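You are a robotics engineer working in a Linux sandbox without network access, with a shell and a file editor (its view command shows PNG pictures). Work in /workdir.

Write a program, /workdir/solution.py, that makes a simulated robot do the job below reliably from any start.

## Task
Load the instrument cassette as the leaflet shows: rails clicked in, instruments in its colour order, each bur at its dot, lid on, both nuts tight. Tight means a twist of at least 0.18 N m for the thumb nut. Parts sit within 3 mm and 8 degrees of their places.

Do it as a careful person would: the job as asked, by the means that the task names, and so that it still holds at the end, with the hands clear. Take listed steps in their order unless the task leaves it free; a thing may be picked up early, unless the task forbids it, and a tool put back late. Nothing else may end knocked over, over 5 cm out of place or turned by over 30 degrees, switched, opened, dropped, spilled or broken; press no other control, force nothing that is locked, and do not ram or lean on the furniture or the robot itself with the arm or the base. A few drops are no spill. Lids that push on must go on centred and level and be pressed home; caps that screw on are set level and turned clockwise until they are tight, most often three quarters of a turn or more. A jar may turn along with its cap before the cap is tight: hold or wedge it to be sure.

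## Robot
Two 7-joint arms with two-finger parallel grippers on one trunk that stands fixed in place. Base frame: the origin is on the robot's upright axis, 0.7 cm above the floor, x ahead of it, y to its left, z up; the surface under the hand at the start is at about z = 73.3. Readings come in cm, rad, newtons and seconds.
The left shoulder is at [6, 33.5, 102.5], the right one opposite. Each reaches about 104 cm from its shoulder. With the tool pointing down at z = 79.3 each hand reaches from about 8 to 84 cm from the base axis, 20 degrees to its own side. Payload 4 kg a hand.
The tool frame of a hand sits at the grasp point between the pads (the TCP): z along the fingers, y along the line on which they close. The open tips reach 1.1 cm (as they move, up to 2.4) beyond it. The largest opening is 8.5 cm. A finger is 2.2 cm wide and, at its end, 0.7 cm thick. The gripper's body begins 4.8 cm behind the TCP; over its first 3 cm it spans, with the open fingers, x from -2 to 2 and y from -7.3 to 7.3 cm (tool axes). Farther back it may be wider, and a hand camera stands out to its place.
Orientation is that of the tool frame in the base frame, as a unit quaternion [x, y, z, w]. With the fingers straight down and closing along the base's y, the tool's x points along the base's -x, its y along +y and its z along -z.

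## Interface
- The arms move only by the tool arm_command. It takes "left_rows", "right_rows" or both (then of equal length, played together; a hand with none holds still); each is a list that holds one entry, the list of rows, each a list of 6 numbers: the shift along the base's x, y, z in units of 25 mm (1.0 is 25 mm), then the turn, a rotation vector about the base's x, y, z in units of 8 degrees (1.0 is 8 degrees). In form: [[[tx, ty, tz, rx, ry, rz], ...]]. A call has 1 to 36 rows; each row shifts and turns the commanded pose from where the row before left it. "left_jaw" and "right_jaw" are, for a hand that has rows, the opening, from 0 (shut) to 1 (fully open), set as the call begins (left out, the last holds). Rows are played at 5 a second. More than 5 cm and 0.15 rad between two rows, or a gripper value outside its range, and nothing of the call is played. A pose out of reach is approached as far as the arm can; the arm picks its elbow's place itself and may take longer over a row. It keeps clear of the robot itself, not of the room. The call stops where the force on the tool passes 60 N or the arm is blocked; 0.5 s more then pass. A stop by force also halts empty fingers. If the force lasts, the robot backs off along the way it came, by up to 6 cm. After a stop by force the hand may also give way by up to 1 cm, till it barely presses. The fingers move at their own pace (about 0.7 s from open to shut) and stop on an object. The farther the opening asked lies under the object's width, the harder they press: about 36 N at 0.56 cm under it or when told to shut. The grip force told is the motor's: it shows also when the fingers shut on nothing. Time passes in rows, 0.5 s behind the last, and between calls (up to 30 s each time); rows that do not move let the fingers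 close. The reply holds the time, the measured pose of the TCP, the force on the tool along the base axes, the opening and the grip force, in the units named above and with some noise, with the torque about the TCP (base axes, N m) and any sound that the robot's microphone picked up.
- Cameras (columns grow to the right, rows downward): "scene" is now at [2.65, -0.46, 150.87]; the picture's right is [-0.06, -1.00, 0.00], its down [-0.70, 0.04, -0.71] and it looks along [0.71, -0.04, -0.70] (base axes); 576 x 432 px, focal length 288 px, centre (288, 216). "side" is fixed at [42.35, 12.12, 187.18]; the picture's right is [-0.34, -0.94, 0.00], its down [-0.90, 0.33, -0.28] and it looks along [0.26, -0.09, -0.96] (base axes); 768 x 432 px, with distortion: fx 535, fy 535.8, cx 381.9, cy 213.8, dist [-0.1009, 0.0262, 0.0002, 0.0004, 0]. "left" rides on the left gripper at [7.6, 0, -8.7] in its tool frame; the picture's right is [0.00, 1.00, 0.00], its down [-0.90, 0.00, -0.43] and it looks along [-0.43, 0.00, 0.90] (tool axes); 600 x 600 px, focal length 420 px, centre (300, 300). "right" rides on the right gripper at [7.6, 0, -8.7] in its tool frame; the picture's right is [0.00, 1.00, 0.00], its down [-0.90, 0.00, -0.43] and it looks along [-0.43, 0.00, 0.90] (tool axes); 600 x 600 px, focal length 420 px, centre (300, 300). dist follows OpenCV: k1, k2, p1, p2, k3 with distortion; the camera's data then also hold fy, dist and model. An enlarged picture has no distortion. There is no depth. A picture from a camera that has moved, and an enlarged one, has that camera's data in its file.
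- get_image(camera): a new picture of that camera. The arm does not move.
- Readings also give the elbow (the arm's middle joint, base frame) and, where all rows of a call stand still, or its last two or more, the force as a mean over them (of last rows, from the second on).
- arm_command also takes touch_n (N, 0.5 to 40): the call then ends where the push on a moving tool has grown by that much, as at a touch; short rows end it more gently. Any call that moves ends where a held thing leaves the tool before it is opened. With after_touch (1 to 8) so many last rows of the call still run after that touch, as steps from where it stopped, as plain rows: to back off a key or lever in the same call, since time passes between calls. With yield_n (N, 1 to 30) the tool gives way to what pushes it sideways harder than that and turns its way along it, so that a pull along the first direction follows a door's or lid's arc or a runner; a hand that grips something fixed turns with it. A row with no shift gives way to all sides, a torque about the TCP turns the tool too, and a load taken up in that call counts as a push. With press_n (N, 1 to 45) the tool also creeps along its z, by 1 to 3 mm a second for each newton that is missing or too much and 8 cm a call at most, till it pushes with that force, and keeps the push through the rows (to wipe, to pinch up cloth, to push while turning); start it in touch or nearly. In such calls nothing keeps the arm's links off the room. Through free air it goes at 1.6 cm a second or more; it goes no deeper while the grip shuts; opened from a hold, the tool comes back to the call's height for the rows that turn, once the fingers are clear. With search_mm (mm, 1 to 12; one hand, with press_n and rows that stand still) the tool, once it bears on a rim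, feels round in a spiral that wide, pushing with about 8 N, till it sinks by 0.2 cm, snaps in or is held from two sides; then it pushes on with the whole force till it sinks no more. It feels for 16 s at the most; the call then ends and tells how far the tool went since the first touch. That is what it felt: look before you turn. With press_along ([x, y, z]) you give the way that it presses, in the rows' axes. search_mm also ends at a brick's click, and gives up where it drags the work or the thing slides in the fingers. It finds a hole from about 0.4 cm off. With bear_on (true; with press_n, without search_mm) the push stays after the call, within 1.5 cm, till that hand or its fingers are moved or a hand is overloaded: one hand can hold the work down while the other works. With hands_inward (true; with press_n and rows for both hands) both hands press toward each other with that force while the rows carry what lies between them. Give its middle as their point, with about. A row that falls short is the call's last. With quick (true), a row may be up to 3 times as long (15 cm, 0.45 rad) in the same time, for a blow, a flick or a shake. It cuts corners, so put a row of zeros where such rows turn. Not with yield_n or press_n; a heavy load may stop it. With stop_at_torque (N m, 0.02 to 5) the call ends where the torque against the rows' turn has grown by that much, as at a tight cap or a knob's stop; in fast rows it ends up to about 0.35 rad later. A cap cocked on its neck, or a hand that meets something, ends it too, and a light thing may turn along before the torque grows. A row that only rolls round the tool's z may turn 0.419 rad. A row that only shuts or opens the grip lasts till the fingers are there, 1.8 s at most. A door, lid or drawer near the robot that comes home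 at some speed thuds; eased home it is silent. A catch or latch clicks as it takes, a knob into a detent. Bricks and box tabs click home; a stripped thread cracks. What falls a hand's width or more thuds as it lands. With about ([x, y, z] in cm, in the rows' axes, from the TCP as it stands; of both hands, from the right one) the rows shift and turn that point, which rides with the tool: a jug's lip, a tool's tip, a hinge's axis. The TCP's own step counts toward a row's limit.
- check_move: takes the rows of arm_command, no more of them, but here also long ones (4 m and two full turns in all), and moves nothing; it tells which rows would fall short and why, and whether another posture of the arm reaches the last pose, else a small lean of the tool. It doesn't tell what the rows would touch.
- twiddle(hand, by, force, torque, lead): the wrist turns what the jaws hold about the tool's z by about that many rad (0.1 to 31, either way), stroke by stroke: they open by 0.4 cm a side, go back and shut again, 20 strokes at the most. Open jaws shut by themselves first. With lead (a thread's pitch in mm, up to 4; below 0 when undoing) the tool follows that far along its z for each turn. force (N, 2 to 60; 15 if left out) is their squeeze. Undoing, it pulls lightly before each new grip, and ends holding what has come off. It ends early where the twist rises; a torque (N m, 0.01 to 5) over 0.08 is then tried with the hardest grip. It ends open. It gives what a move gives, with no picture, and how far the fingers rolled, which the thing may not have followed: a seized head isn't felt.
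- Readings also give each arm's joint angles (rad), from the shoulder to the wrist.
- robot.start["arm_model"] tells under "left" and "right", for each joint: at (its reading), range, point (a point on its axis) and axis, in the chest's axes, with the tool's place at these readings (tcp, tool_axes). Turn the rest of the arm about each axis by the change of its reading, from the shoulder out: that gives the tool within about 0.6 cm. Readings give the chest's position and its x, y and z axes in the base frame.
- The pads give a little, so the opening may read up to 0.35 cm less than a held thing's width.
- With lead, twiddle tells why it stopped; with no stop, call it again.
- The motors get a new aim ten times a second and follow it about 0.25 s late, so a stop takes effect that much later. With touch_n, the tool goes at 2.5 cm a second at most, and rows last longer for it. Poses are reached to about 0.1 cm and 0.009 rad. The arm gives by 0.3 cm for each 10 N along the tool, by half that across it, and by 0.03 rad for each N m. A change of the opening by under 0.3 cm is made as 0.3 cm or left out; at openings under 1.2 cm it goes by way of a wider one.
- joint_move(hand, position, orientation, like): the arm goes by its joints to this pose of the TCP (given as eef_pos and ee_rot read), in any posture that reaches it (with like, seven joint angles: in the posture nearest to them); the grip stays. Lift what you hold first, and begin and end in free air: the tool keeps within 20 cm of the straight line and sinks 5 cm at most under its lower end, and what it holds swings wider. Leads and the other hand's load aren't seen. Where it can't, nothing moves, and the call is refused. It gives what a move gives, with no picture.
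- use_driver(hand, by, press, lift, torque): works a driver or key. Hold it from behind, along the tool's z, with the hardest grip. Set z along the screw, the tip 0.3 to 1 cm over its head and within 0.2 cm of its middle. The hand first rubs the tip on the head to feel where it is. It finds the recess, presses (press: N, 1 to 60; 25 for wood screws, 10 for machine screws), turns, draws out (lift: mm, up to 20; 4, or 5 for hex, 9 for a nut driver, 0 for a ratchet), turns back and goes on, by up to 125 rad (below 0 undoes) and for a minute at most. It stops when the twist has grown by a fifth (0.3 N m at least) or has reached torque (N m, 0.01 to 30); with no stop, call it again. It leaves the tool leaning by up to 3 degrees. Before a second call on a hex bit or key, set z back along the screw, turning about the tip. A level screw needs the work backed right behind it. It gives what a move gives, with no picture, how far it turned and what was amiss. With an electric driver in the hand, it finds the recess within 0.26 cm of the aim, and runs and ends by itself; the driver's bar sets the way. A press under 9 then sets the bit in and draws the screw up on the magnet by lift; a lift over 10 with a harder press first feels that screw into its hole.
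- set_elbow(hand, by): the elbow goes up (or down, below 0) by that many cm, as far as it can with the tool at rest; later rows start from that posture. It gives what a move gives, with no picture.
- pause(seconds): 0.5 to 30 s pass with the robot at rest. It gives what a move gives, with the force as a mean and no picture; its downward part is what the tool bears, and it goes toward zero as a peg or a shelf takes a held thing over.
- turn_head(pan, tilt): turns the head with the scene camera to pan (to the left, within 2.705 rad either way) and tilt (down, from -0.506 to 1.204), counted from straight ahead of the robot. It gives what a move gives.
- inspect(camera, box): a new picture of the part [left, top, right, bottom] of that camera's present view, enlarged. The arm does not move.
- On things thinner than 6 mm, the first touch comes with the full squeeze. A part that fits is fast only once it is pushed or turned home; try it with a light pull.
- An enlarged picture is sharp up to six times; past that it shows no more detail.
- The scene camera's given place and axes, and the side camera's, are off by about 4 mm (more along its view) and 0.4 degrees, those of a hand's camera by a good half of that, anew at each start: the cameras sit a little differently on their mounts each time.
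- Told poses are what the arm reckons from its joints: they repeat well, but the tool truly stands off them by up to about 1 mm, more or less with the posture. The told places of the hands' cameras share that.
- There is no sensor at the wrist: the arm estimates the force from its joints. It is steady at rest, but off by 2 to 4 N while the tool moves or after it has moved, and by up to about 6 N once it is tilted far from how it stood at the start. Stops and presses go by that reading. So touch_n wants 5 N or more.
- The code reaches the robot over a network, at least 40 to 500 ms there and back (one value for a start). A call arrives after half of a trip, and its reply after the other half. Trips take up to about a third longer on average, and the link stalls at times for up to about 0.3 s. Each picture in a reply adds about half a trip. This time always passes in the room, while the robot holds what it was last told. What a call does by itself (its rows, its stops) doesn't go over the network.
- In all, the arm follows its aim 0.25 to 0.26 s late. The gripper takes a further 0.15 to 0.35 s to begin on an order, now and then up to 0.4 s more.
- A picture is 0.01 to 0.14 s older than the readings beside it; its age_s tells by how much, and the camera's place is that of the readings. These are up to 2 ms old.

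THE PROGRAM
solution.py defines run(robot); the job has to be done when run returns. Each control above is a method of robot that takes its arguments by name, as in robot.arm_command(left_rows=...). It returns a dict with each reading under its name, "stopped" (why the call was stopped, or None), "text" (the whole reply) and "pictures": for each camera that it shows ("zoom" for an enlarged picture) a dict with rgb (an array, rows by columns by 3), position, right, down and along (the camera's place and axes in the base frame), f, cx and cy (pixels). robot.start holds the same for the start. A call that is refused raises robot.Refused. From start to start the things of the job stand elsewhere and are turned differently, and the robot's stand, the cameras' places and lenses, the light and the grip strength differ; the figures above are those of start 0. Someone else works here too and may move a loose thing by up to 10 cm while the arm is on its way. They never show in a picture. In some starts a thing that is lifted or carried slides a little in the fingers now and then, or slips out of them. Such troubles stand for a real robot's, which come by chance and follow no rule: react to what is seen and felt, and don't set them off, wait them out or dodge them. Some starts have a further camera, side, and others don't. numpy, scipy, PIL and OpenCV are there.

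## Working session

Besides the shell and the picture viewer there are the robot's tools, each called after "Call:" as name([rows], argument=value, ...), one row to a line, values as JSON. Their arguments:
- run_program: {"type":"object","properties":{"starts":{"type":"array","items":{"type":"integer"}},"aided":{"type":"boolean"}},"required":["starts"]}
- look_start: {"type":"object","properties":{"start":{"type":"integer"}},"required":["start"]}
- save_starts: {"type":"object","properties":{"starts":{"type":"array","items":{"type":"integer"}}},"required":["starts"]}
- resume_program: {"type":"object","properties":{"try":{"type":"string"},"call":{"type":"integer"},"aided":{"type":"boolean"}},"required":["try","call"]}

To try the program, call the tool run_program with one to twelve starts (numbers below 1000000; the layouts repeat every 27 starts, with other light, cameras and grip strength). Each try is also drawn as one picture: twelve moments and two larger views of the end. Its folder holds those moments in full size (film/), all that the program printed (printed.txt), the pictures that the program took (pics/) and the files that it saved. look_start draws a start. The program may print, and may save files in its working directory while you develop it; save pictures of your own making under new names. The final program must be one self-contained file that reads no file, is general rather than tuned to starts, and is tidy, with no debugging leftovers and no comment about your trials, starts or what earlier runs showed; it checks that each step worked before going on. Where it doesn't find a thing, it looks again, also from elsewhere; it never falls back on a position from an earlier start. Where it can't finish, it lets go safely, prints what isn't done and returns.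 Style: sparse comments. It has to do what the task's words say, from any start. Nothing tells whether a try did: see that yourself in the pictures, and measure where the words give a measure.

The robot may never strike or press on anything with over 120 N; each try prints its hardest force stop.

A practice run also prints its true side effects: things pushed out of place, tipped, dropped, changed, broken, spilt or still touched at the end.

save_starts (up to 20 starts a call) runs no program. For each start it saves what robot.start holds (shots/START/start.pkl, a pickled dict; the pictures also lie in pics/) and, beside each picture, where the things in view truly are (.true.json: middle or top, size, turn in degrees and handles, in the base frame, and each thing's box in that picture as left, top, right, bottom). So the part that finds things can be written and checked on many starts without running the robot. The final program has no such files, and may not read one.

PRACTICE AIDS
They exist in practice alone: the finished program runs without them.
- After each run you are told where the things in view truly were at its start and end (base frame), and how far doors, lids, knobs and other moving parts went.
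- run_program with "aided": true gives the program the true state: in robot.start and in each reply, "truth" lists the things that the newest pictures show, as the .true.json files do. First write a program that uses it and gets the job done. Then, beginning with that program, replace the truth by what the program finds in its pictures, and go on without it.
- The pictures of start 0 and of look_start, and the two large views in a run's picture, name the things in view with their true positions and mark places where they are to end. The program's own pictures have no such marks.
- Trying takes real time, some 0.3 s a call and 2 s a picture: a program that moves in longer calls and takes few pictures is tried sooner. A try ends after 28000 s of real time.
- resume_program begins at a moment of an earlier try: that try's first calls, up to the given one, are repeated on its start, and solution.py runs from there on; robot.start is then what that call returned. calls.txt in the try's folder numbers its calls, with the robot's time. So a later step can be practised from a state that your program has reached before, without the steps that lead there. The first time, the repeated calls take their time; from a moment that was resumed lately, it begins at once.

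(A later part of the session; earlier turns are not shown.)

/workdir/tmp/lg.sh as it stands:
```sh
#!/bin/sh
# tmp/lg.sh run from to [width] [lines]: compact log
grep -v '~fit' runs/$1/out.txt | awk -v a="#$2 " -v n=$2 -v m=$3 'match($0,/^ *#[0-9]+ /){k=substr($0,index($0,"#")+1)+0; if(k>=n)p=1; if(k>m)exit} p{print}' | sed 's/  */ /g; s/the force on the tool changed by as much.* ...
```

Call:
run_program(starts=[13,35,39,41,42,45,48,49,50,51,52,53], aided=true)

```text
start 13: the program ran to its end; ended at 1557 s after 750 calls; force stops 0; side effects: none; picture: runs/017_start13/film.png
truly, at the start (base frame, cm): instrument cassette middle [58.6, 3.2, 76.6], turned -113.0 degrees; tapered bur middle [76.3, -24.3, 76.1], turned -41.0 degrees; diamond bur middle [78.8, -38.7, 76.1], turned 3.0 degrees; ceramic bur middle [85.5, -36.3, 75.1], turned 15.0 degrees; coarse sanding bur middle [75.7, -22.2, 76.2], turned 25.0 degrees; fine sanding bur middle [77.1, -20.7, 76.1], turned 23.0 degrees; polishing bur middle [87.5, -27.3, 75.3], turned 39.0 degrees; bur block middle [66.9, -40.2, 76.3], turned 6.0 degrees; blunt probe middle [65.7, -26.4, 76.8], turned -84.0 degrees; small curette middle [73.6, -25.6, 76.8], turned -84.0 degrees; groove file middle [57.7, -27.2, 76.8], turned -84.0 degrees; edge lifter middle [69.7, -26.0, 76.8], turned -84.0 degrees; packing spatula middle [61.7, -26.8, 76.8], turned -84.0 degrees; cassette lid middle [66.1, 35.5, 78.1], turned -89.0 degrees; silicone rail middle [46.2, 36.9, 76.0], turned -179.0 degrees; silicone rail middle [54.8, 38.7, 76.5], turned 1.0 degrees
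truly, at the end (base frame, cm): instrument cassette middle [58.7, 3.1, 76.6], turned -113.0 degrees; tapered bur middle [66.2, 5.8, 77.3], turned 119.0 degrees; diamond bur middle [65.3, 3.7, 77.3], turned 121.0 degrees; ceramic bur middle [64.6, 1.9, 77.3], turned -8.0 degrees; coarse sanding bur middle [63.7, 0.0, 77.4], turned 118.0 degrees; fine sanding bur middle [62.8, -2.1, 77.3], turned 50.0 degrees; polishing bur middle [62.1, -4.0, 77.4], turned -58.0 degrees; bur block middle [64.0, 0.5, 76.0], turned -113.0 degrees; blunt probe middle [53.0, 5.5, 76.5], turned -113.0 degrees; small curette middle [55.0, 4.4, 76.5], turned -113.0 degrees; groove file middle [57.2, 3.8, 76.5], turned -113.0 degrees; edge lifter middle [59.2, 2.7, 76.5], turned -113.0 degrees; packing spatula middle [61.3, 1.9, 76.5], turned -113.0 degrees; cassette lid middle [58.8, 3.0, 79.1], turned -113.0 degrees; silicone rail middle [58.7, 7.5, 76.2], turned 67.0 degrees; silicone rail middle [55.6, 0.1, 76.2], turned -113.0 degrees
brown bur: the fingers met something on the way to the brown bur
brown bur: the fingers met something on the way to the brown bur
brown bur: the fingers met something on the way to the brown bur
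brown bur: the fingers met something on the way to the brown bur
brown bur: the fingers met something on the way to the brown bur
The cassette is loaded and closed.

start 35: the program ran to its end; ended at 1723 s after 756 calls; force stops 0; side effects: none; picture: runs/017_start35/film.png
truly, at the start (base frame, cm): instrument cassette middle [53.4, -8.6, 75.3], turned -105.0 degrees; tapered bur middle [70.0, -33.4, 74.8], turned 2.0 degrees; diamond bur middle [68.6, -47.4, 74.8], turned -4.0 degrees; ceramic bur middle [72.3, -45.9, 76.1], turned -91.0 degrees; coarse sanding bur middle [74.2, -39.3, 75.0], turned 175.0 degrees; fine sanding bur middle [74.7, -30.1, 74.9], turned 0.0 degrees; polishing bur middle [72.4, -41.7, 76.1], turned -91.0 degrees; bur block middle [56.5, -53.0, 75.0], turned 142.0 degrees; blunt probe middle [58.3, -35.9, 75.5], turned -91.0 degrees; small curette middle [66.3, -36.0, 75.5], turned -91.0 degrees; groove file middle [50.3, -35.8, 75.5], turned -91.0 degrees; edge lifter middle [62.3, -36.0, 75.5], turned -91.0 degrees; packing spatula middle [54.3, -35.9, 75.5], turned -91.0 degrees; cassette lid middle [67.6, 22.0, 76.9], turned -95.0 degrees; silicone rail middle [43.6, 36.1, 74.1], turned -16.0 degrees; silicone rail middle [56.8, 26.4, 75.2], turned -5.0 degrees
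truly, at the end (base frame, cm): instrument cassette middle [53.6, -8.8, 75.3], turned -105.0 degrees; tapered bur middle [60.6, -5.2, 76.1], turned 162.0 degrees; diamond bur middle [60.1, -7.2, 76.1], turned 113.0 degrees; ceramic bur middle [59.6, -9.3, 76.1], turned -29.0 degrees; coarse sanding bur middle [58.9, -11.3, 76.1], turned 72.0 degrees; fine sanding bur middle [58.5, -13.2, 76.1], turned -177.0 degrees; bur block middle [59.1, -10.6, 74.8], turned -105.0 degrees; blunt probe middle [47.6, -7.1, 75.2], turned -105.0 degrees; small curette middle [49.8, -7.9, 75.2], turned -105.0 degrees; groove file middle [51.9, -8.4, 75.2], turned -105.0 degrees; edge lifter middle [54.1, -9.1, 75.2], turned -105.0 degrees; packing spatula middle [56.3, -9.5, 75.2], turned -105.0 degrees; cassette lid middle [53.6, -8.9, 77.9], turned -105.0 degrees; silicone rail middle [53.0, -4.5, 74.9], turned 75.0 degrees; silicone rail middle [50.9, -12.2, 74.9], turned -105.0 degrees; thumb nut middle [50.5, -20.5, 77.6], turned -44.0 degrees
grey bur: the fingers did not close on the grey bur
grey bur: stopped in row 1 (right hand): the held thing left the tool; the commanded pose 
grey bur: the fingers did not close on the grey bur
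grey bur: the fingers did not close on the grey bur
brown bur: stopped in row 5 (right hand): the held thing left the tool; the commanded pose
The cassette is loaded and closed.

start 39: the program ran to its end; ended at 1603 s after 872 calls; force stops 0; side effects: none; picture: runs/017_start39/film.png
truly, at the start (base frame, cm): instrument cassette middle [57.1, -4.3, 75.1], turned -79.0 degrees; tapered bur middle [71.1, -28.1, 74.7], turned -5.0 degrees; diamond bur middle [79.1, -49.4, 73.8], turned 55.0 degrees; ceramic bur middle [71.8, -41.8, 74.5], turned -174.0 degrees; coarse sanding bur middle [73.4, -33.5, 76.0], turned 6.0 degrees; fine sanding bur middle [76.7, -26.6, 73.9], turned -4.0 degrees; polishing bur middle [69.5, -38.7, 74.6], turned 0.0 degrees; bur block middle [60.8, -49.6, 74.7], turned 32.0 degrees; blunt probe middle [59.1, -31.5, 75.3], turned -88.0 degrees; small curette middle [67.1, -31.3, 75.3], turned -88.0 degrees; groove file middle [51.1, -31.8, 75.3], turned -88.0 degrees; edge lifter middle [63.1, -31.4, 75.3], turned -88.0 degrees; packing spatula middle [55.1, -31.7, 75.3], turned -88.0 degrees; cassette lid middle [65.7, 26.9, 76.7], turned -92.0 degrees; silicone rail middle [49.0, 33.7, 74.7], turned -154.0 degrees; silicone rail middle [54.6, 30.8, 75.0], turned -2.0 degrees
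truly, at the end (base frame, cm): instrument cassette middle [57.0, -4.2, 75.1], turned -79.0 degrees; fine sanding bur middle [63.3, -6.1, 75.9], turned 18.0 degrees; bur block middle [62.8, -3.5, 74.6], turned -79.0 degrees; blunt probe middle [50.9, -5.3, 75.0], turned -79.0 degrees; small curette middle [53.2, -4.9, 75.0], turned -79.0 degrees; groove file middle [55.3, -4.5, 75.0], turned -79.0 degrees; edge lifter middle [57.6, -4.1, 75.0], turned -79.0 degrees; packing spatula middle [59.8, -3.7, 75.0], turned -79.0 degrees; cassette lid middle [57.1, -4.2, 77.7], turned -79.0 degrees; silicone rail middle [54.6, -0.6, 74.7], turned 101.0 degrees; silicone rail middle [56.1, -8.4, 74.7], turned 101.0 degrees; thumb nut middle [59.3, -16.1, 77.4], turned -139.0 degrees; thumb nut middle [54.8, 7.7, 77.4], turned 63.0 degrees; cassette right board middle [62.7, -35.0, 74.3], turned -87.0 degrees; cassette left board middle [60.5, 27.1, 74.2], turned -92.0 degrees
white bur: the fingers met something on the way to the white bur
white bur: the fingers did not close on the white bur
white bur: the fingers did not close on the white bur
white bur: there is no way to grip the white bur
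white bur: there is no way to grip the white bur
white bur: there is no way to grip the white bur
white bur: there is no way to grip the white bur
white bur: there is no way to grip the white bur
white bur: there is no way to grip the white bur
white bur: there is no way to grip the white bur
white bur: there is no way to grip the white bur
white bur: there is no way to grip the white bur
white bur: the white bur is no longer where it was
white bur: there is no way to grip the white bur
SKIPPED white bur
brown bur: the brown bur is not in sight
brown bur: no second search
brown bur: no second search
brown bur: no second search
brown bur: no second search
brown bur: no second search
brown bur: no second search
brown bur: no second search
brown bur: no second search
brown bur: no second search
brown bur: no second search
brown bur: no second search
brown bur: no second search
brown bur: no second search
brown bur: no second search
SKIPPED brown bur
The cassette is loaded and closed.

start 41: the program ran to its end; ended at 1811 s after 762 calls; force stops 0; side effects: none; picture: runs/017_start41/film.png
truly, at the start (base frame, cm): instrument cassette middle [64.1, -8.6, 75.8], turned -92.0 degrees; tapered bur middle [80.6, -33.3, 76.5], turned -92.0 degrees; diamond bur middle [89.9, -55.9, 74.5], turned 121.0 degrees; ceramic bur middle [76.0, -47.0, 75.1], turned 61.0 degrees; coarse sanding bur middle [88.8, -42.4, 74.6], turned 146.0 degrees; fine sanding bur middle [78.1, -24.5, 74.5], turned -80.0 degrees; polishing bur middle [77.0, -44.2, 75.3], turned -13.0 degrees; bur block middle [68.4, -53.6, 75.3], turned -169.0 degrees; blunt probe middle [66.3, -35.5, 76.0], turned -92.0 degrees; small curette middle [74.3, -35.9, 76.0], turned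 -92.0 degrees; groove file middle [58.3, -35.2, 76.0], turned -92.0 degrees; edge lifter middle [70.3, -35.7, 76.0], turned -92.0 degrees; packing spatula middle [62.3, -35.3, 76.0], turned -92.0 degrees; cassette lid middle [76.8, 23.2, 77.3], turned -95.0 degrees; silicone rail middle [54.8, 28.6, 74.6], turned -1.0 degrees; silicone rail middle [65.9, 27.6, 75.7], turned -5.0 degrees
truly, at the end (base frame, cm): instrument cassette middle [64.1, -8.6, 75.8], turned -92.0 degrees; coarse sanding bur middle [69.9, -9.9, 76.6], turned -2.0 degrees; fine sanding bur middle [69.7, -12.0, 76.5], turned -112.0 degrees; bur block middle [69.9, -9.3, 75.2], turned -92.0 degrees; blunt probe middle [57.9, -8.4, 75.7], turned -92.0 degrees; small curette middle [60.2, -8.5, 75.7], turned -92.0 degrees; groove file middle [62.4, -8.7, 75.7], turned -92.0 degrees; edge lifter middle [64.6, -8.6, 75.7], turned -92.0 degrees; packing spatula middle [66.9, -8.8, 75.7], turned -92.0 degrees; cassette lid middle [64.2, -8.7, 78.3], turned -92.0 degrees; silicone rail middle [62.6, -4.6, 75.4], turned -92.0 degrees; silicone rail middle [62.3, -12.6, 75.4], turned -92.0 degrees; thumb nut middle [63.6, -20.7, 78.1], turned 10.0 degrees; thumb nut middle [64.6, 3.5, 78.1], turned 154.0 degrees; cassette right board middle [69.2, -39.1, 75.0], turned -92.0 degrees
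bur block: there is no way to grip the bur block
white bur: stopped in row 6 (right hand): the held thing left the tool; the commanded pose
right nut: the right nut is no longer where it was
The cassette is loaded and closed.

start 42: the program ran to its end; ended at 1277 s after 779 calls; force stops 0; side effects: none; picture: runs/017_start42/film.png
truly, at the start (base frame, cm): instrument cassette middle [64.3, 4.0, 75.6], turned -98.0 degrees; tapered bur middle [73.0, -26.9, 75.2], turned 171.0 degrees; diamond bur middle [78.1, -43.0, 74.3], turned 167.0 degrees; ceramic bur middle [73.9, -38.1, 76.4], turned -96.0 degrees; coarse sanding bur middle [74.8, -29.8, 76.4], turned -96.0 degrees; fine sanding bur middle [80.0, -22.3, 74.4], turned -92.0 degrees; polishing bur middle [75.9, -35.9, 75.1], turned -176.0 degrees; bur block middle [59.2, -40.5, 75.4], turned -6.0 degrees; blunt probe middle [60.9, -26.8, 75.8], turned -96.0 degrees; small curette middle [68.8, -27.7, 75.8], turned -96.0 degrees; groove file middle [52.9, -25.9, 75.8], turned -96.0 degrees; edge lifter middle [64.8, -27.2, 75.8], turned -96.0 degrees; packing spatula middle [56.9, -26.3, 75.8], turned -96.0 degrees; cassette lid middle [76.2, 31.8, 77.2], turned -99.0 degrees; silicone rail middle [60.9, 37.7, 75.5], turned -9.0 degrees; silicone rail middle [65.6, 36.9, 75.5], turned -9.0 degrees
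truly, at the end (base frame, cm): instrument cassette middle [64.4, 3.9, 75.6], turned -97.0 degrees; tapered bur middle [70.8, 8.4, 76.4], turned -9.0 degrees; diamond bur middle [70.5, 6.3, 76.4], turned 102.0 degrees; ceramic bur middle [70.4, 4.2, 76.4], turned -62.0 degrees; coarse sanding bur middle [70.0, 2.2, 76.4], turned -49.0 degrees; fine sanding bur middle [69.7, 0.2, 76.4], turned 134.0 degrees; polishing bur middle [69.4, -2.0, 76.4], turned -170.0 degrees; bur block middle [70.1, 2.8, 75.1], turned -97.0 degrees; blunt probe middle [58.2, 4.7, 75.6], turned -97.0 degrees; small curette middle [60.5, 4.3, 75.6], turned -97.0 degrees; groove file middle [62.6, 4.0, 75.6], turned -98.0 degrees; edge lifter middle [64.9, 3.8, 75.6], turned -97.0 degrees; packing spatula middle [67.1, 3.7, 75.6], turned -97.0 degrees; cassette lid middle [64.4, 3.8, 78.2], turned -97.0 degrees; silicone rail middle [63.2, 8.1, 75.3], turned -97.0 degrees; silicone rail middle [62.2, 0.2, 75.3], turned -97.0 degrees
grey bur: the grey bur is no longer where it was
right nut: the right nut is not in sight
right nut: no second search
right nut: no second search
right nut: no second search
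right nut: no second search
right nut: no second search
right nut: no second search
right nut: no second search
right nut: no second search
right nut: no second search
right nut: no second search
right nut: no second search
right nut: no second search
right nut: no second search
Gave up: no success with the right nut.
Not done: right nut.

start 45: the program ran to its end; ended at 1248 s after 763 calls; force stops 6, the hardest at 66 N; side effects: cs rail1 on the floor; cs fine is still touched; picture: runs/017_start45/film.png
truly, at the start (base frame, cm): instrument cassette middle [54.4, 13.7, 76.0], turned -79.0 degrees; tapered bur middle [72.8, -10.5, 75.5], turned 136.0 degrees; diamond bur middle [71.2, -23.3, 75.5], turned -3.0 degrees; ceramic bur middle [76.6, -20.7, 76.7], turned -85.0 degrees; coarse sanding bur middle [81.1, -13.0, 74.8], turned -71.0 degrees; fine sanding bur middle [69.6, -1.7, 75.5], turned -127.0 degrees; polishing bur middle [72.9, -17.7, 75.5], turned -172.0 degrees; bur block middle [62.8, -28.6, 75.7], turned 35.0 degrees; blunt probe middle [61.6, -12.3, 76.2], turned -85.0 degrees; small curette middle [69.5, -11.5, 76.2], turned -85.0 degrees; groove file middle [53.6, -13.0, 76.2], turned -85.0 degrees; edge lifter middle [65.5, -11.9, 76.2], turned -85.0 degrees; packing spatula middle [57.6, -12.7, 76.2], turned -85.0 degrees; cassette lid middle [65.0, 47.7, 77.5], turned -87.0 degrees; silicone rail middle [40.7, 56.2, 74.8], turned -160.0 degrees; silicone rail middle [53.6, 50.5, 75.9], turned 3.0 degrees
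truly, at the end (base frame, cm): instrument cassette middle [40.5, -30.2, 76.0], turned -75.0 degrees; tapered bur middle [44.8, -23.6, 76.7], turned -100.0 degrees; diamond bur middle [45.3, -25.6, 76.8], turned -126.0 degrees; ceramic bur middle [45.9, -27.7, 76.7], turned 50.0 degrees; coarse sanding bur middle [46.5, -29.8, 76.8], turned -126.0 degrees; fine sanding bur middle [41.9, -10.3, 76.2], turned 0.0 degrees; polishing bur middle [72.9, -17.7, 75.5], turned -172.0 degrees; bur block middle [46.2, -29.1, 75.4], turned -75.0 degrees; blunt probe middle [34.5, -31.8, 75.8], turned -75.0 degrees; small curette middle [36.9, -31.1, 75.8], turned -72.0 degrees; groove file middle [39.1, -30.6, 75.8], turned -72.0 degrees; edge lifter middle [41.3, -30.1, 75.8], turned -72.0 degrees; packing spatula middle [43.4, -29.5, 75.8], turned -72.0 degrees; cassette lid middle [65.0, 47.7, 77.5], turned -87.0 degrees; silicone rail middle [37.8, -26.7, 75.6], turned 105.0 degrees; silicone rail middle [46.6, -88.3, 0.8], turned -30.0 degrees
left rail: stopped in row 10 (left hand): the force on the tool passed its limit at 63 N (
left rail: stopped in row 11 (left hand): the held thing left the tool; the commanded pose
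left rail: the cassette has moved
left rail: the left arm does not reach there
left rail: the left arm does not reach there
left rail: the cassette has moved
left rail: stopped in row 9 (right hand): the force on the tool passed its limit at 60 N (
left rail: there is no way to grip the left rail
left rail: the fingers met something on the way to the left rail
left rail: the cassette has moved
left rail: stopped in row 8 (right hand): the force on the tool passed its limit at 66 N (
left rail: stopped in row 8 (right hand): the force on the tool passed its limit at 63 N (
left rail: stopped in row 8 (right hand): the force on the tool passed its limit at 64 N (
left rail: stopped in row 8 (right hand): the force on the tool passed its limit at 65 N (
pink bur: the left arm does not reach there
pink bur: the left arm does not reach there
pink bur: the left arm does not reach there
pink bur: the left arm does not reach there
pink bur: the left arm does not reach there
pink bur: the left arm does not reach there
pink bur: the left arm does not reach there
pink bur: the left arm does not reach there
pink bur: the left arm does not reach there
pink bur: the left arm does not reach there
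pink bur: the left arm does not reach there
pink bur: the left arm does not reach there
pink bur: the left arm does not reach there
pink bur: the left arm does not reach there
Gave up: the left arm does not reach there.
withdrawal: the left arm does not reach there
withdrawal: the left arm does not reach there
withdrawal: the left arm does not reach there
withdrawal: the left arm does not reach there
withdrawal: the left arm does not reach there
withdrawal: the left arm does not reach there
withdrawal: the left arm does not reach there
withdrawal: the left arm does not reach there
withdrawal: the left arm does not reach there
withdrawal: the left arm does not reach there
withdrawal: the left arm does not reach there
withdrawal: the left arm does not reach there
withdrawal: the left arm does not reach there
withdrawal: the left arm does not reach there
withdrawal: the left arm does not reach there
Gave up: no success with the withdrawal.
Not done: pink bur, black bur, lid, left nut, right nut.

start 48: the program ran to its end; ended at 1405 s after 735 calls; force stops 0; side effects: none; picture: runs/017_start48/film.png
truly, at the start (base frame, cm): instrument cassette middle [58.9, -2.7, 75.8], turned -93.0 degrees; tapered bur middle [72.3, -29.1, 76.5], turned -90.0 degrees; diamond bur middle [70.3, -47.7, 75.3], turned 0.0 degrees; ceramic bur middle [67.2, -44.1, 75.1], turned 68.0 degrees; coarse sanding bur middle [79.7, -33.8, 74.6], turned -85.0 degrees; fine sanding bur middle [66.5, -24.1, 75.3], turned 12.0 degrees; polishing bur middle [69.8, -37.6, 75.3], turned 172.0 degrees; bur block middle [58.0, -45.7, 75.5], turned 0.0 degrees; blunt probe middle [58.1, -31.9, 76.0], turned -90.0 degrees; small curette middle [66.1, -31.9, 76.0],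 turned -90.0 degrees; groove file middle [50.1, -31.8, 76.0], turned -90.0 degrees; edge lifter middle [62.1, -31.9, 76.0], turned -90.0 degrees; packing spatula middle [54.1, -31.9, 76.0], turned -90.0 degrees; cassette lid middle [66.8, 30.9, 77.3], turned -90.0 degrees; silicone rail middle [49.0, 37.1, 75.4], turned -176.0 degrees; silicone rail middle [55.6, 34.4, 75.7], turned 0.0 degrees
truly, at the end (base frame, cm): instrument cassette middle [59.0, -2.7, 75.8], turned -93.0 degrees; diamond bur middle [64.9, 0.1, 76.5], turned 124.0 degrees; coarse sanding bur middle [64.6, -4.1, 76.5], turned -163.0 degrees; fine sanding bur middle [64.6, -6.2, 76.5], turned 86.0 degrees; polishing bur middle [64.5, -8.2, 76.5], turned 111.0 degrees; bur block middle [64.8, -3.4, 75.2], turned -93.0 degrees; blunt probe middle [52.8, -2.5, 75.7], turned -93.0 degrees; small curette middle [55.1, -2.6, 75.7], turned -93.0 degrees; groove file middle [57.2, -2.5, 75.7], turned -93.0 degrees; edge lifter middle [59.5, -2.8, 75.7], turned -93.0 degrees; packing spatula middle [61.8, -3.0, 75.7], turned -93.0 degrees; cassette lid middle [59.0, -2.8, 78.3], turned -93.0 degrees; silicone rail middle [57.5, 1.4, 75.4], turned 86.0 degrees; silicone rail middle [57.0, -6.6, 75.4], turned 87.0 degrees; thumb nut middle [59.7, 9.4, 78.1], turned 123.0 degrees; thumb nut middle [58.2, -14.8, 78.1], turned -49.0 degrees
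white bur: the white bur has slid in the fingers
black bur: the fingers met something on the way to the black bur
black bur: the fingers met something on the way to the black bur
black bur: the fingers did not close on the black bur
black bur: stopped in row 3 (right hand): the held thing left the tool; the commanded pose
The cassette is loaded and closed.

start 49: the program ran to its end; ended at 1392 s after 701 calls; force stops 0; side effects: none; picture: runs/017_start49/film.png
truly, at the start (base frame, cm): instrument cassette middle [56.5, 8.2, 75.5], turned -97.0 degrees; tapered bur middle [78.8, -17.0, 76.2], turned -88.0 degrees; diamond bur middle [77.6, -36.6, 75.0], turned -119.0 degrees; ceramic bur middle [76.3, -31.7, 74.8], turned -48.0 degrees; coarse sanding bur middle [76.4, -22.9, 75.1], turned -6.0 degrees; fine sanding bur middle [75.5, -14.9, 75.0], turned -127.0 degrees; polishing bur middle [76.9, -27.0, 75.0], turned -178.0 degrees; bur block middle [64.9, -38.1, 75.0], turned -160.0 degrees; blunt probe middle [64.7, -20.2, 75.7], turned -88.0 degrees; small curette middle [72.7, -19.9, 75.7], turned -88.0 degrees; groove file middle [56.7, -20.4, 75.7], turned -88.0 degrees; edge lifter middle [68.7, -20.1, 75.7], turned -88.0 degrees; packing spatula middle [60.7, -20.3, 75.7], turned -88.0 degrees; cassette lid middle [66.6, 42.1, 77.0], turned -87.0 degrees; silicone rail middle [43.3, 50.5, 74.7], turned -140.0 degrees; silicone rail middle [52.4, 51.3, 75.1], turned 1.0 degrees
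truly, at the end (base frame, cm): instrument cassette middle [56.4, 8.3, 75.5], turned -97.0 degrees; tapered bur middle [62.8, 12.8, 76.2], turned -43.0 degrees; diamond bur middle [62.5, 10.7, 76.2], turned 121.0 degrees; ceramic bur middle [62.3, 8.6, 76.2], turned 120.0 degrees; coarse sanding bur middle [62.0, 6.5, 76.3], turned 134.0 degrees; fine sanding bur middle [61.8, 4.3, 76.2], turned -113.0 degrees; polishing bur middle [61.4, 2.4, 76.3], turned 118.0 degrees; bur block middle [62.1, 7.2, 74.9], turned -97.0 degrees; blunt probe middle [50.3, 9.0, 75.4], turned -97.0 degrees; small curette middle [52.5, 8.7, 75.4], turned -97.0 degrees; groove file middle [54.7, 8.4, 75.4], turned -97.0 degrees; edge lifter middle [56.9, 8.1, 75.4], turned -97.0 degrees; packing spatula middle [59.2, 7.9, 75.4], turned -97.0 degrees; cassette lid middle [56.4, 8.2, 78.0], turned -98.0 degrees; silicone rail middle [55.2, 12.5, 75.1], turned 82.0 degrees; silicone rail middle [54.2, 4.5, 75.1], turned 82.0 degrees
pink bur: the fingers did not close on the pink bur
The cassette is loaded and closed.

start 50: the program ran to its end; ended at 174 s after 89 calls; force stops 0; side effects: cs rail1 is still touched; picture: runs/017_start50/film.png
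truly, at the start (base frame, cm): instrument cassette middle [60.1, -0.7, 76.5], turned -90.0 degrees; tapered bur middle [79.3, -22.7, 77.2], turned -88.0 degrees; diamond bur middle [78.8, -41.3, 77.2], turned -128.0 degrees; ceramic bur middle [79.8, -35.3, 77.2], turned -88.0 degrees; coarse sanding bur middle [77.1, -27.8, 76.1], turned -155.0 degrees; fine sanding bur middle [80.2, -13.3, 75.2], turned 104.0 degrees; polishing bur middle [76.4, -32.3, 76.0], turned 159.0 degrees; bur block middle [65.6, -39.8, 76.2], turned 2.0 degrees; blunt probe middle [65.2, -26.0, 76.7], turned -88.0 degrees; small curette middle [73.2, -25.7, 76.7], turned -88.0 degrees; groove file middle [57.2, -26.3, 76.7], turned -88.0 degrees; edge lifter middle [69.2, -25.8, 76.7], turned -88.0 degrees; packing spatula middle [61.2, -26.1, 76.7], turned -88.0 degrees; cassette lid middle [68.9, 38.9, 78.0], turned -89.0 degrees; silicone rail middle [45.2, 46.4, 75.3], turned 42.0 degrees; silicone rail middle [54.7, 43.8, 76.1], turned 11.0 degrees
truly, at the end (base frame, cm): instrument cassette middle [60.1, -0.7, 76.5], turned -90.0 degrees; tapered bur middle [79.3, -22.7, 77.2], turned -88.0 degrees; diamond bur middle [78.8, -41.3, 77.2], turned -128.0 degrees; ceramic bur middle [79.8, -35.3, 77.2], turned -88.0 degrees; coarse sanding bur middle [77.1, -27.8, 76.1], turned -155.0 degrees; fine sanding bur middle [80.2, -13.3, 75.2], turned 104.0 degrees; polishing bur middle [76.4, -32.3, 76.0], turned 159.0 degrees; bur block middle [65.6, -39.8, 76.2], turned 2.0 degrees; blunt probe middle [65.2, -26.0, 76.7], turned -88.0 degrees; small curette middle [73.2, -25.7, 76.7], turned -88.0 degrees; groove file middle [57.2, -26.3, 76.7], turned -88.0 degrees; edge lifter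 middle [69.2, -25.8, 76.7], turned -88.0 degrees; packing spatula middle [61.2, -26.1, 76.7], turned -88.0 degrees; cassette lid middle [68.9, 38.9, 78.0], turned -89.0 degrees; silicone rail middle [45.2, 46.4, 75.3], turned 42.0 degrees; silicone rail middle [40.4, 28.9, 76.8], turned 58.0 degrees
right rail: stopped in row 4 (left hand): the held thing left the tool; the commanded pose
right rail: the cassette has moved
right rail: the left arm does not reach there
right rail: the left arm does not reach there
right rail: the left arm does not reach there
right rail: the left arm does not reach there
right rail: the left arm does not reach there
right rail: the left arm does not reach there
right rail: the left arm does not reach there
right rail: the left arm does not reach there
right rail: the left arm does not reach there
right rail: the left arm does not reach there
right rail: the left arm does not reach there
right rail: the left arm does not reach there
Gave up: no success with the right rail.
withdrawal: the left arm does not reach there
withdrawal: the left arm does not reach there
withdrawal: the left arm does not reach there
withdrawal: the left arm does not reach there
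withdrawal: the left arm does not reach there
withdrawal: the left arm does not reach there
withdrawal: the left arm does not reach there
withdrawal: the left arm does not reach there
withdrawal: the left arm does not reach there
withdrawal: the left arm does not reach there
withdrawal: the left arm does not reach there
withdrawal: the left arm does not reach there
withdrawal: the left arm does not reach there
withdrawal: the left arm does not reach there
withdrawal: the left arm does not reach there
Gave up: no success with the withdrawal.
Not done: right rail, left rail, bur block, orange instrument, purple instrument, green instrument, yellow instrument, red instrument, grey bur, gold bur, white bur, brown bur, pink bur, black bur, lid, left nut, right nut.

start 51: the program ran to its end; ended at 1898 s after 878 calls; force stops 0; side effects: none; picture: runs/017_start51/film.png
truly, at the start (base frame, cm): instrument cassette middle [63.1, 11.4, 76.2], turned -93.0 degrees; tapered bur middle [75.5, -17.2, 76.9], turned -96.0 degrees; diamond bur middle [70.8, -39.7, 74.9], turned -99.0 degrees; ceramic bur middle [72.4, -30.4, 75.5], turned -177.0 degrees; coarse sanding bur middle [77.7, -22.8, 75.2], turned 94.0 degrees; fine sanding bur middle [78.5, -12.2, 75.7], turned -149.0 degrees; polishing bur middle [70.7, -26.6, 75.7], turned 135.0 degrees; bur block middle [59.5, -32.3, 75.9], turned -6.0 degrees; blunt probe middle [61.0, -18.6, 76.4], turned -96.0 degrees; small curette middle [69.0, -19.4, 76.4], turned -96.0 degrees; groove file middle [53.1, -17.7, 76.4], turned -96.0 degrees; edge lifter middle [65.0, -19.0, 76.4], turned -96.0 degrees; packing spatula middle [57.1, -18.1, 76.4], turned -96.0 degrees; cassette lid middle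 [74.0, 40.7, 77.7], turned -102.0 degrees; silicone rail middle [57.7, 53.2, 75.8], turned 165.0 degrees; silicone rail middle [63.7, 46.4, 76.1], turned -12.0 degrees
truly, at the end (base frame, cm): instrument cassette middle [63.1, 11.4, 76.2], turned -93.0 degrees; diamond bur middle [69.1, 14.2, 76.9], turned 168.0 degrees; ceramic bur middle [68.9, 12.1, 76.9], turned -42.0 degrees; coarse sanding bur middle [68.8, 10.2, 77.0], turned 177.0 degrees; fine sanding bur middle [68.6, 7.9, 76.9], turned 140.0 degrees; polishing bur middle [68.5, 5.8, 77.0], turned 122.0 degrees; bur block middle [68.9, 10.7, 75.6], turned -93.0 degrees; blunt probe middle [56.9, 11.7, 76.1], turned -93.0 degrees; small curette middle [59.1, 11.6, 76.1], turned -93.0 degrees; groove file middle [61.3, 11.5, 76.1], turned -93.0 degrees; edge lifter middle [63.6, 11.3, 76.1], turned -93.0 degrees; packing spatula middle [65.8, 11.2, 76.1], turned -93.0 degrees; cassette lid middle [63.1, 11.3, 78.7], turned -94.0 degrees; silicone rail middle [61.6, 15.5, 75.8], turned 86.0 degrees; silicone rail middle [61.1, 7.5, 75.8], turned 87.0 degrees; thumb nut middle [62.3, -0.6, 78.5], turned -87.0 degrees
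The cassette is loaded and closed.

start 52: the program ran to its end; ended at 2276 s after 1035 calls; force stops 1, the hardest at 62 N; side effects: none; picture: runs/017_start52/film.png
truly, at the start (base frame, cm): instrument cassette middle [65.2, 1.0, 75.2], turned -80.0 degrees; tapered bur middle [80.0, -26.7, 75.9], turned -91.0 degrees; diamond bur middle [74.7, -45.8, 74.7], turned -80.0 degrees; ceramic bur middle [78.0, -41.3, 74.5], turned 179.0 degrees; coarse sanding bur middle [77.7, -30.9, 74.8], turned 169.0 degrees; fine sanding bur middle [77.9, -22.7, 74.7], turned -171.0 degrees; polishing bur middle [79.9, -35.1, 76.0], turned -91.0 degrees; bur block middle [65.4, -43.0, 74.9], turned -1.0 degrees; blunt probe middle [65.8, -29.2, 75.4], turned -91.0 degrees; small curette middle [73.8, -29.4, 75.4], turned -91.0 degrees; groove file middle [57.8, -29.1, 75.4], turned -91.0 degrees; edge lifter middle [69.8, -29.3, 75.4], turned -91.0 degrees; packing spatula middle [61.8, -29.1, 75.4], turned -91.0 degrees; cassette lid middle [72.8, 31.5, 76.7], turned -90.0 degrees; silicone rail middle [52.0, 35.2, 74.0], turned 5.0 degrees; silicone rail middle [61.6, 34.9, 75.1], turned 0.0 degrees
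truly, at the end (base frame, cm): instrument cassette middle [65.4, 1.0, 75.2], turned -80.0 degrees; tapered bur middle [70.2, 7.2, 75.9], turned -58.0 degrees; diamond bur middle [70.4, 5.1, 75.9], turned -178.0 degrees; coarse sanding bur middle [71.2, 1.1, 76.0], turned -161.0 degrees; fine sanding bur middle [71.5, -1.1, 75.9], turned 73.0 degrees; bur block middle [71.1, 1.7, 74.6], turned -80.0 degrees; blunt probe middle [59.3, -0.1, 75.1], turned -80.0 degrees; small curette middle [61.5, 0.2, 75.1], turned -80.0 degrees; groove file middle [63.6, 0.9, 75.1], turned -80.0 degrees; edge lifter middle [66.0, 1.0, 75.1], turned -80.0 degrees; packing spatula middle [68.1, 1.5, 75.1], turned -80.0 degrees; cassette lid middle [65.5, 0.9, 77.7], turned -80.0 degrees; silicone rail middle [64.4, -3.2, 74.8], turned -80.0 degrees; silicone rail middle [63.0, 4.6, 74.8], turned -80.0 degrees; thumb nut middle [67.5, -10.9, 77.5], turned 166.0 degrees; thumb nut middle [63.2, 12.9, 77.5], turned 172.0 degrees
left rail: stopped in row 12 (left hand): the force on the tool passed its limit at 62 N (
green instrument: the green instrument has slid in the fingers
white bur: the fingers met something on the way to the white bur
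white bur: the fingers met something on the way to the white bur
white bur: the fingers met something on the way to the white bur
white bur: the fingers met something on the way to the white bur
white bur: the fingers met something on the way to the white bur
white bur: stopped in row 2 (right hand): the held thing left the tool; the commanded pose
white bur: stopped in row 2 (right hand): the held thing left the tool; the commanded pose
The cassette is loaded and closed.

start 53: the program ran to its end; ended at 1336 s after 750 calls; force stops 0; side effects: none; picture: runs/017_start53/film.png
truly, at the start (base frame, cm): instrument cassette middle [58.5, -3.4, 75.6], turned -93.0 degrees; tapered bur middle [73.0, -25.8, 75.5], turned -154.0 degrees; diamond bur middle [76.8, -44.6, 74.6], turned 49.0 degrees; ceramic bur middle [67.7, -40.6, 75.0], turned 45.0 degrees; coarse sanding bur middle [74.9, -32.1, 76.4], turned -94.0 degrees; fine sanding bur middle [75.5, -23.8, 76.4], turned -94.0 degrees; polishing bur middle [71.0, -37.8, 75.1], turned -50.0 degrees; bur block middle [59.7, -43.4, 75.4], turned -4.0 degrees; blunt probe middle [60.9, -29.7, 75.8], turned -94.0 degrees; small curette middle [68.8, -30.3, 75.8], turned -94.0 degrees; groove file middle [52.9, -29.1, 75.8], turned -94.0 degrees; edge lifter middle [64.9, -30.0, 75.8], turned -94.0 degrees; packing spatula middle [56.9, -29.4, 75.8], turned -94.0 degrees; cassette lid middle [73.1, 27.8, 77.2], turned -101.0 degrees; silicone rail middle [56.7, 40.0, 75.2], turned 177.0 degrees; silicone rail middle [63.1, 38.5, 75.2], turned 157.0 degrees
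truly, at the end (base frame, cm): instrument cassette middle [58.5, -3.3, 75.6], turned -94.0 degrees; bur block middle [64.2, -4.0, 75.1], turned -94.0 degrees; blunt probe middle [52.3, -2.9, 75.5], turned -94.0 degrees; small curette middle [54.6, -3.2, 75.5], turned -94.0 degrees; groove file middle [56.8, -3.3, 75.5], turned -94.0 degrees; edge lifter middle [59.1, -3.4, 75.5], turned -94.0 degrees; packing spatula middle [61.3, -3.6, 75.5], turned -94.0 degrees; cassette lid middle [58.5, -3.4, 78.2], turned -94.0 degrees; silicone rail middle [57.0, 0.8, 75.2], turned 86.0 degrees; silicone rail middle [56.5, -7.2, 75.2], turned 86.0 degrees; thumb nut middle [59.2, 8.8, 77.9], turned 180.0 degrees; thumb nut middle [57.7, -15.4, 77.9], turned 105.0 degrees; cassette right board middle [63.6, -33.4, 74.8], turned -94.0 degrees; cassette left board middle [68.0, 28.8, 74.7], turned -101.0 degrees
green instrument: the green instrument has slid in the fingers
brown bur: stopped in row 11 (right hand): the held thing left the tool; the commanded pos
brown bur: the brown bur has slid in the fingers
The cassette is loaded and closed.
```

```bash
cd /workdir; a=$(grep -n '> load left rail' runs/017_start45/out.txt | head -1 | cut -d: -f1); sed -n "$a,+110p" runs/017_start45/out.txt | grep -v '~fit\|offset\|views_of' | sed 's/  */ /g; s/the force on the tool changed by as much.*/TOUCH/' | cut -c1-200 | head -48
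```

```text
 > load left rail
 > examine left rail
 #50 95s l rows=14 jaw=1.00 [40.67 50.86 86.39] F [-1. 0.3 -1.6] w 8.51 0.1 
 #52 97s l rows=5 [48.17 53.66 86.41] F [-0.1 0.5 -0.6] w 8.51 0.1 
 < examine True 9.5s
 > best
 < best Plan(left c2.1 w3.5 g<0.00 -1.93 2.57 |180.0 -45.0 90.0> t<42.25 56.79 76.82 |-179.9 42.2 20.1> to<51.55 19.16 77.29 |180.0 -45.0 -78.8>) 0.0s
 > post_watcher left left rail
 > take left rail
 #54 102s l rows=16 jaw=0.44 [42.28 56.75 79.3 ] F [-1.3 1.5 0.6] w 3.83 0.0 
 #56 104s l rows=5 jaw=0.44 [42.28 56.74 78.32] F [-0.8 0.9 0.7] w 3.83 0.1 
 #57 106s l rows=7 touch_n=8 [42.35 56.7 76.83] F [-0.2 1.3 4. ] w 3.83 0.0 
 #58 108s l rows=4 jaw=0.00 [42.35 56.62 76.88] F [0.8 0.3 4.1] w 3.31 36.6 
 #59 110s l rows=6 [42.26 56.77 78.33] F [-0.8 2. 0. ] w 3.31 36.9 
 > insert left rail
 grid238 V28 <54.34 13.71 74.17 |-0.2 -0.0 11.2> d<-0.01 0.04 -0.05 |-0.2 -0.0 0.0>
 #61 116s l rows=24 [51.57 19.22 78.77] F [0.5 0.2 0.2] w 3.44 37.4 rel 0.03 0.03 1.41 |-0.3 -0.2 -179.7
 > measure_grip left
 grid239 V29 <54.31 13.67 74.27 |-0.0 0.1 11.1> d<-0.05 0.01 0.05 |-0.0 0.1 -0.0>
 grid240 V31 <54.34 13.71 74.16 |-0.2 -0.0 11.2> d<0.04 0.04 -0.11 |-0.2 -0.0 0.0>
 #66 118s l rows=2 [51.55 19.17 78.44] F [ 0.2 1.1 -0.1] w 3.44 36.9 rel 0.01 -0.06 0.96 |-0.0 0.1 -180.0
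 #67 120s l rows=3 [51.52 19.26 78.12] F [ 0.3 0.8 -0.1] w 3.44 37.0 rel -0.01 0.03 0.64 |-0.0 0.1 -180.0
 #68 122s l rows=8 [51.58 19.24 77.55] F [-0.7 1.2 4.4] w 3.44 36.6 rel 0.05 -0.01 0.08 |0.3 0.2 180.0
 #69 123s l rows=2 [51.58 19.24 77.55] F [-1. 1.2 4.6] w 3.44 37.1 rel 0.05 -0.02 0.08 |0.3 0.1 179.9
 #70 124s l rows=4 [51.58 19.24 77.5 ] F [-3.2 3.1 18.2] w 3.44 36.8 rel 0.05 -0.04 0.05 |0.9 0.2 179.9
 #71 127s l rows=20 touch_n=40 [51.52 19.48 77.34] F [-2.7 4.1 4.7] w 3.44 36.5 rel 0.03 0.15 -0.07 |2.0 0.1 179.7 heard: snap stops so far: 1, the hardest at 63 N stopped in row 10 (left hand): the f
 !! Setback stopped in row 10 (left hand): the force on the tool passed its limit at 63 N (the readings are from after the stop); the commanded pose is now the measured one
 !! Setback stopped in row 10 (left hand): the force on the tool passed its limit at 63 N (the readings are from after the stop); the commanded pose is now the measured one
 > free_hands
 > set_aside left
 > put_down left
 #72 134s r rows=28 [ 38.07 -48.02 100.53] F [0.8 0.4 0.7] w 8.51 0.0 stops so far: 1, the hardest at 63 N
 #73 136s l rows=22 [40.15 17.25 88.17] F [-0.1 -0.5 -0.2] w 0.0 26.6 stops so far: 1, the hardest at 63 N stopped in row 11 (left hand): the held thing left the tool; the commanded pose is now the me
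 !! Setback stopped in row 11 (left hand): the held thing left the tool; the commanded pose is now the measured one
 !! Setback stopped in row 11 (left hand): the held thing left the tool; the commanded pose is now the measured one
 !! Setback stopped in row 11 (left hand): the held thing left the tool; the commanded pose is now the measured one
 > free_hands
 #74 138s l rows=8 jaw=1.00 [52.93 18.78 94.08] F [0.2 0. 0.2] w 8.48 0.0 stops so far: 1, the hardest at 63 N
 grid242 V33 <47.53 16.66 74.25 |0.1 0.2 14.6> d<-6.08 4.25 -0.02 |0.1 0.2 3.5>
 > load left rail
 > examine left rail
 #76 141s l rows=7 jaw=1.00 [40.31 21.96 90.03] F [ 0.3 1.5 -1.3] w 8.48 0.0 stops so far: 1, the hardest at 63 N
 #78 144s l rows=6 [42.29 14.19 90.08] F [-0.7 -0.6 0.4] w 8.48 0.0 stops so far: 1, the hardest at 63 N
```

```bash
cd /workdir; tmp/lg.sh 017_start50 24 64 210 200 | grep -v offset | head -70
```

```text
 #24 58s l rows=19 jaw=0.41 [54.79 43.64 80.67] F [-0.6 -1.5 0.9] w 3.57 0.0
 #26 60s l rows=5 jaw=0.33 [54.68 43.66 79.6 ] F [ 1. -2. 1.6] w 2.75 0.0
 #27 63s l rows=7 touch_n=8 [54.71 43.67 77.97] F [ 0.7 -2.2 0.7] w 2.75 0.0
 #28 65s l rows=4 jaw=0.00 [54.72 43.67 77.99] F [ 0.9 -2.2 0.8] w 1.73 35.1
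 #29 67s l rows=6 [54.73 43.69 79.64] F [ 1. -2.3 -0.9] w 1.73 34.2
 > put_down left
 #30 75s l rows=36 [41.86 29.28 78.64] F [-1.6 -1. 1.1] w 1.73 34.8
 #31 76s l rows=1 [41.88 29.29 78.66] F [-1.6 -1.1 1.1] w 1.73 34.8
 #32 78s l rows=7 touch_n=8 [41.93 29.21 77.31] F [-0.3 0. 1.2] w 1.73 34.9 STOP 7 (left hand): TOUCH
 #33 80s l rows=3 jaw=0.25 [41.92 29.22 77.31] F [-0.3 0.1 1.1] w 2.11 0.0
 #34 82s l rows=6 [41.94 29.26 79.32] F [-0.9 -0.8 -0.3] w 2.11 0.1
 #35 84s l rows=6 [41.93 29.26 85.09] F [ 0.4 -0.6 -0.4] w 2.11 0.2
 < load False 56.9s
 > load right rail
 > examine right rail
 #36 86s l rows=6 jaw=1.00 [44.61 33.89 87.16] F [-0.6 -0.3 0.2] w 8.53 0.0
 #38 89s l rows=6 [36.77 41.6 87.22] F [1. 0.3 0.3] w 8.53 0.1
 < examine True 8.2s
 > best
 < best Plan(left c2.8 w3.5 g<-0.00 2.01 2.56 |180.0 -45.0 -90.0> t<43.15 27.86 77.37 |178.5 47.9 -46.0> to<58.32 -2.71 77.77 |180.0 -45.0 -90.0>) 0.0s
 > post_watcher left right rail
 #40 93s r rows=11 jaw=1.00 [ 56.76 -19.6 91.82] F [-1.1 1.2 -0.2] w 8.53 0.1
 > take right rail
 #41 98s l rows=18 jaw=0.44 [43.16 27.86 79.87] F [-1.2 1.2 3.7] w 3.84 0.0
 #43 100s l rows=6 jaw=0.44 [43.45 27.6 78.71] F [-1. 0.3 3.7] w 3.84 0.0
 #44 103s l rows=7 touch_n=8 [43.44 27.58 77.1 ] F [-1.9 0.6 3.5] w 3.84 0.1
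 #45 105s l rows=4 jaw=0.00 [43.45 27.57 77.14] F [-1. 0.1 4. ] w 0.0 26.1 STOP 4 (left hand): the held thing left the tool
 !! Setback STOP 4 (left hand): the held thing left the tool
 #46 107s l rows=3 jaw=0.05 [43.45 27.56 77.14] F [-0.7 -0.7 4. ] w 0.41 0.0
 #47 109s l rows=8 [43.5 27.58 85.11] F [-2.3 1.4 3.9] w 0.41 0.0
 #48 113s r rows=14 jaw=1.00 [59.95 -6.01 94.53] F [-0.7 1.3 0.1] w 8.53 0.0
 grid275 V19 <59.97 -0.69 74.68 |0.0 -0.0 0.1> d<-0.03 0.03 -0.03 |0.0 -0.0 0.0>
 > load right rail
 > examine right rail
 #50 117s l rows=13 jaw=1.00 [39.44 33.37 87.05] F [ 0.8 -0.9 0.3] w 8.53 0.2
 #52 120s l rows=6 [43.86 23.28 87.08] F [-0.3 -0.5 0. ] w 8.53 0.1
 < examine True 9.8s
 > best
 < best Plan(right c3.4 w3.5 g<0.00 1.93 2.57 |180.0 45.0 90.0> t<41.65 27.17 77.35 |-178.5 -44.7 127.8> to<58.29 -6.63 77.74 |180.0 45.0 -89.9>) 0.0s
 > post_watcher right right rail
 #54 126s r rows=19 [ 38.05 -47.92 100.49] F [ 0.4 0. -0.2] w 8.53 0.0
 #55 130s l rows=18 jaw=1.00 [39.95 -4.53 86.94] F [ 1.7 -3.6 2.9] w 8.53 0.1
 > take right rail
 #56 136s r rows=25 jaw=0.44 [41.66 27.14 79.79] F [-0.6 2.2 -1.4] w 3.84 0.1
 #58 138s r rows=5 jaw=0.44 [41.53 27.52 78.84] F [-1.3 1.9 -0.9] w 3.84 0.1
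 #59 141s r rows=7 touch_n=8 [41.53 27.5 77.33] F [0.5 0.8 1.2] w 3.81 0.0
 #60 143s r rows=4 jaw=0.00 [41.53 27.51 77.29] F [-0.8 2. 0.8] w 3.33 35.1
 #61 145s r rows=6 [41.52 27.52 78.89] F [ 1. 2.3 -1.2] w 3.33 34.4
 > insert right rail
 grid301 V23 <59.79 -0.99 73.99 |-0.4 0.6 0.4> d<-0.18 -0.29 -0.69 |-0.4 0.6 0.3>
 !! Setback the cassette has moved
 > set_aside right
 > put_down right
 #63 147s l rows=27 [50.95 -8.14 88.92] F [ 0.4 -2.7 1.6] w 8.53 0.1 left hand out of reach, approached as far as the arm can: row 4 (row 4: the arm would meet the other arm; short by 0.5 cm and 0.017 rad)
 !! Setback the left arm does not reach there
 > set_aside right
 > put_down right
 #64 148s l rows=22 [50.92 -8.15 88.88] F [ 0.3 -2.8 1.6] w 8.53 0.0 left hand out of reach, approached as far as the arm can: row 1 (row 1: the arm would meet the other arm; short by 4.4 cm and 0.122 rad)
 !! Setback the left arm does not reach there
 > set_aside right
 > put_down right
```

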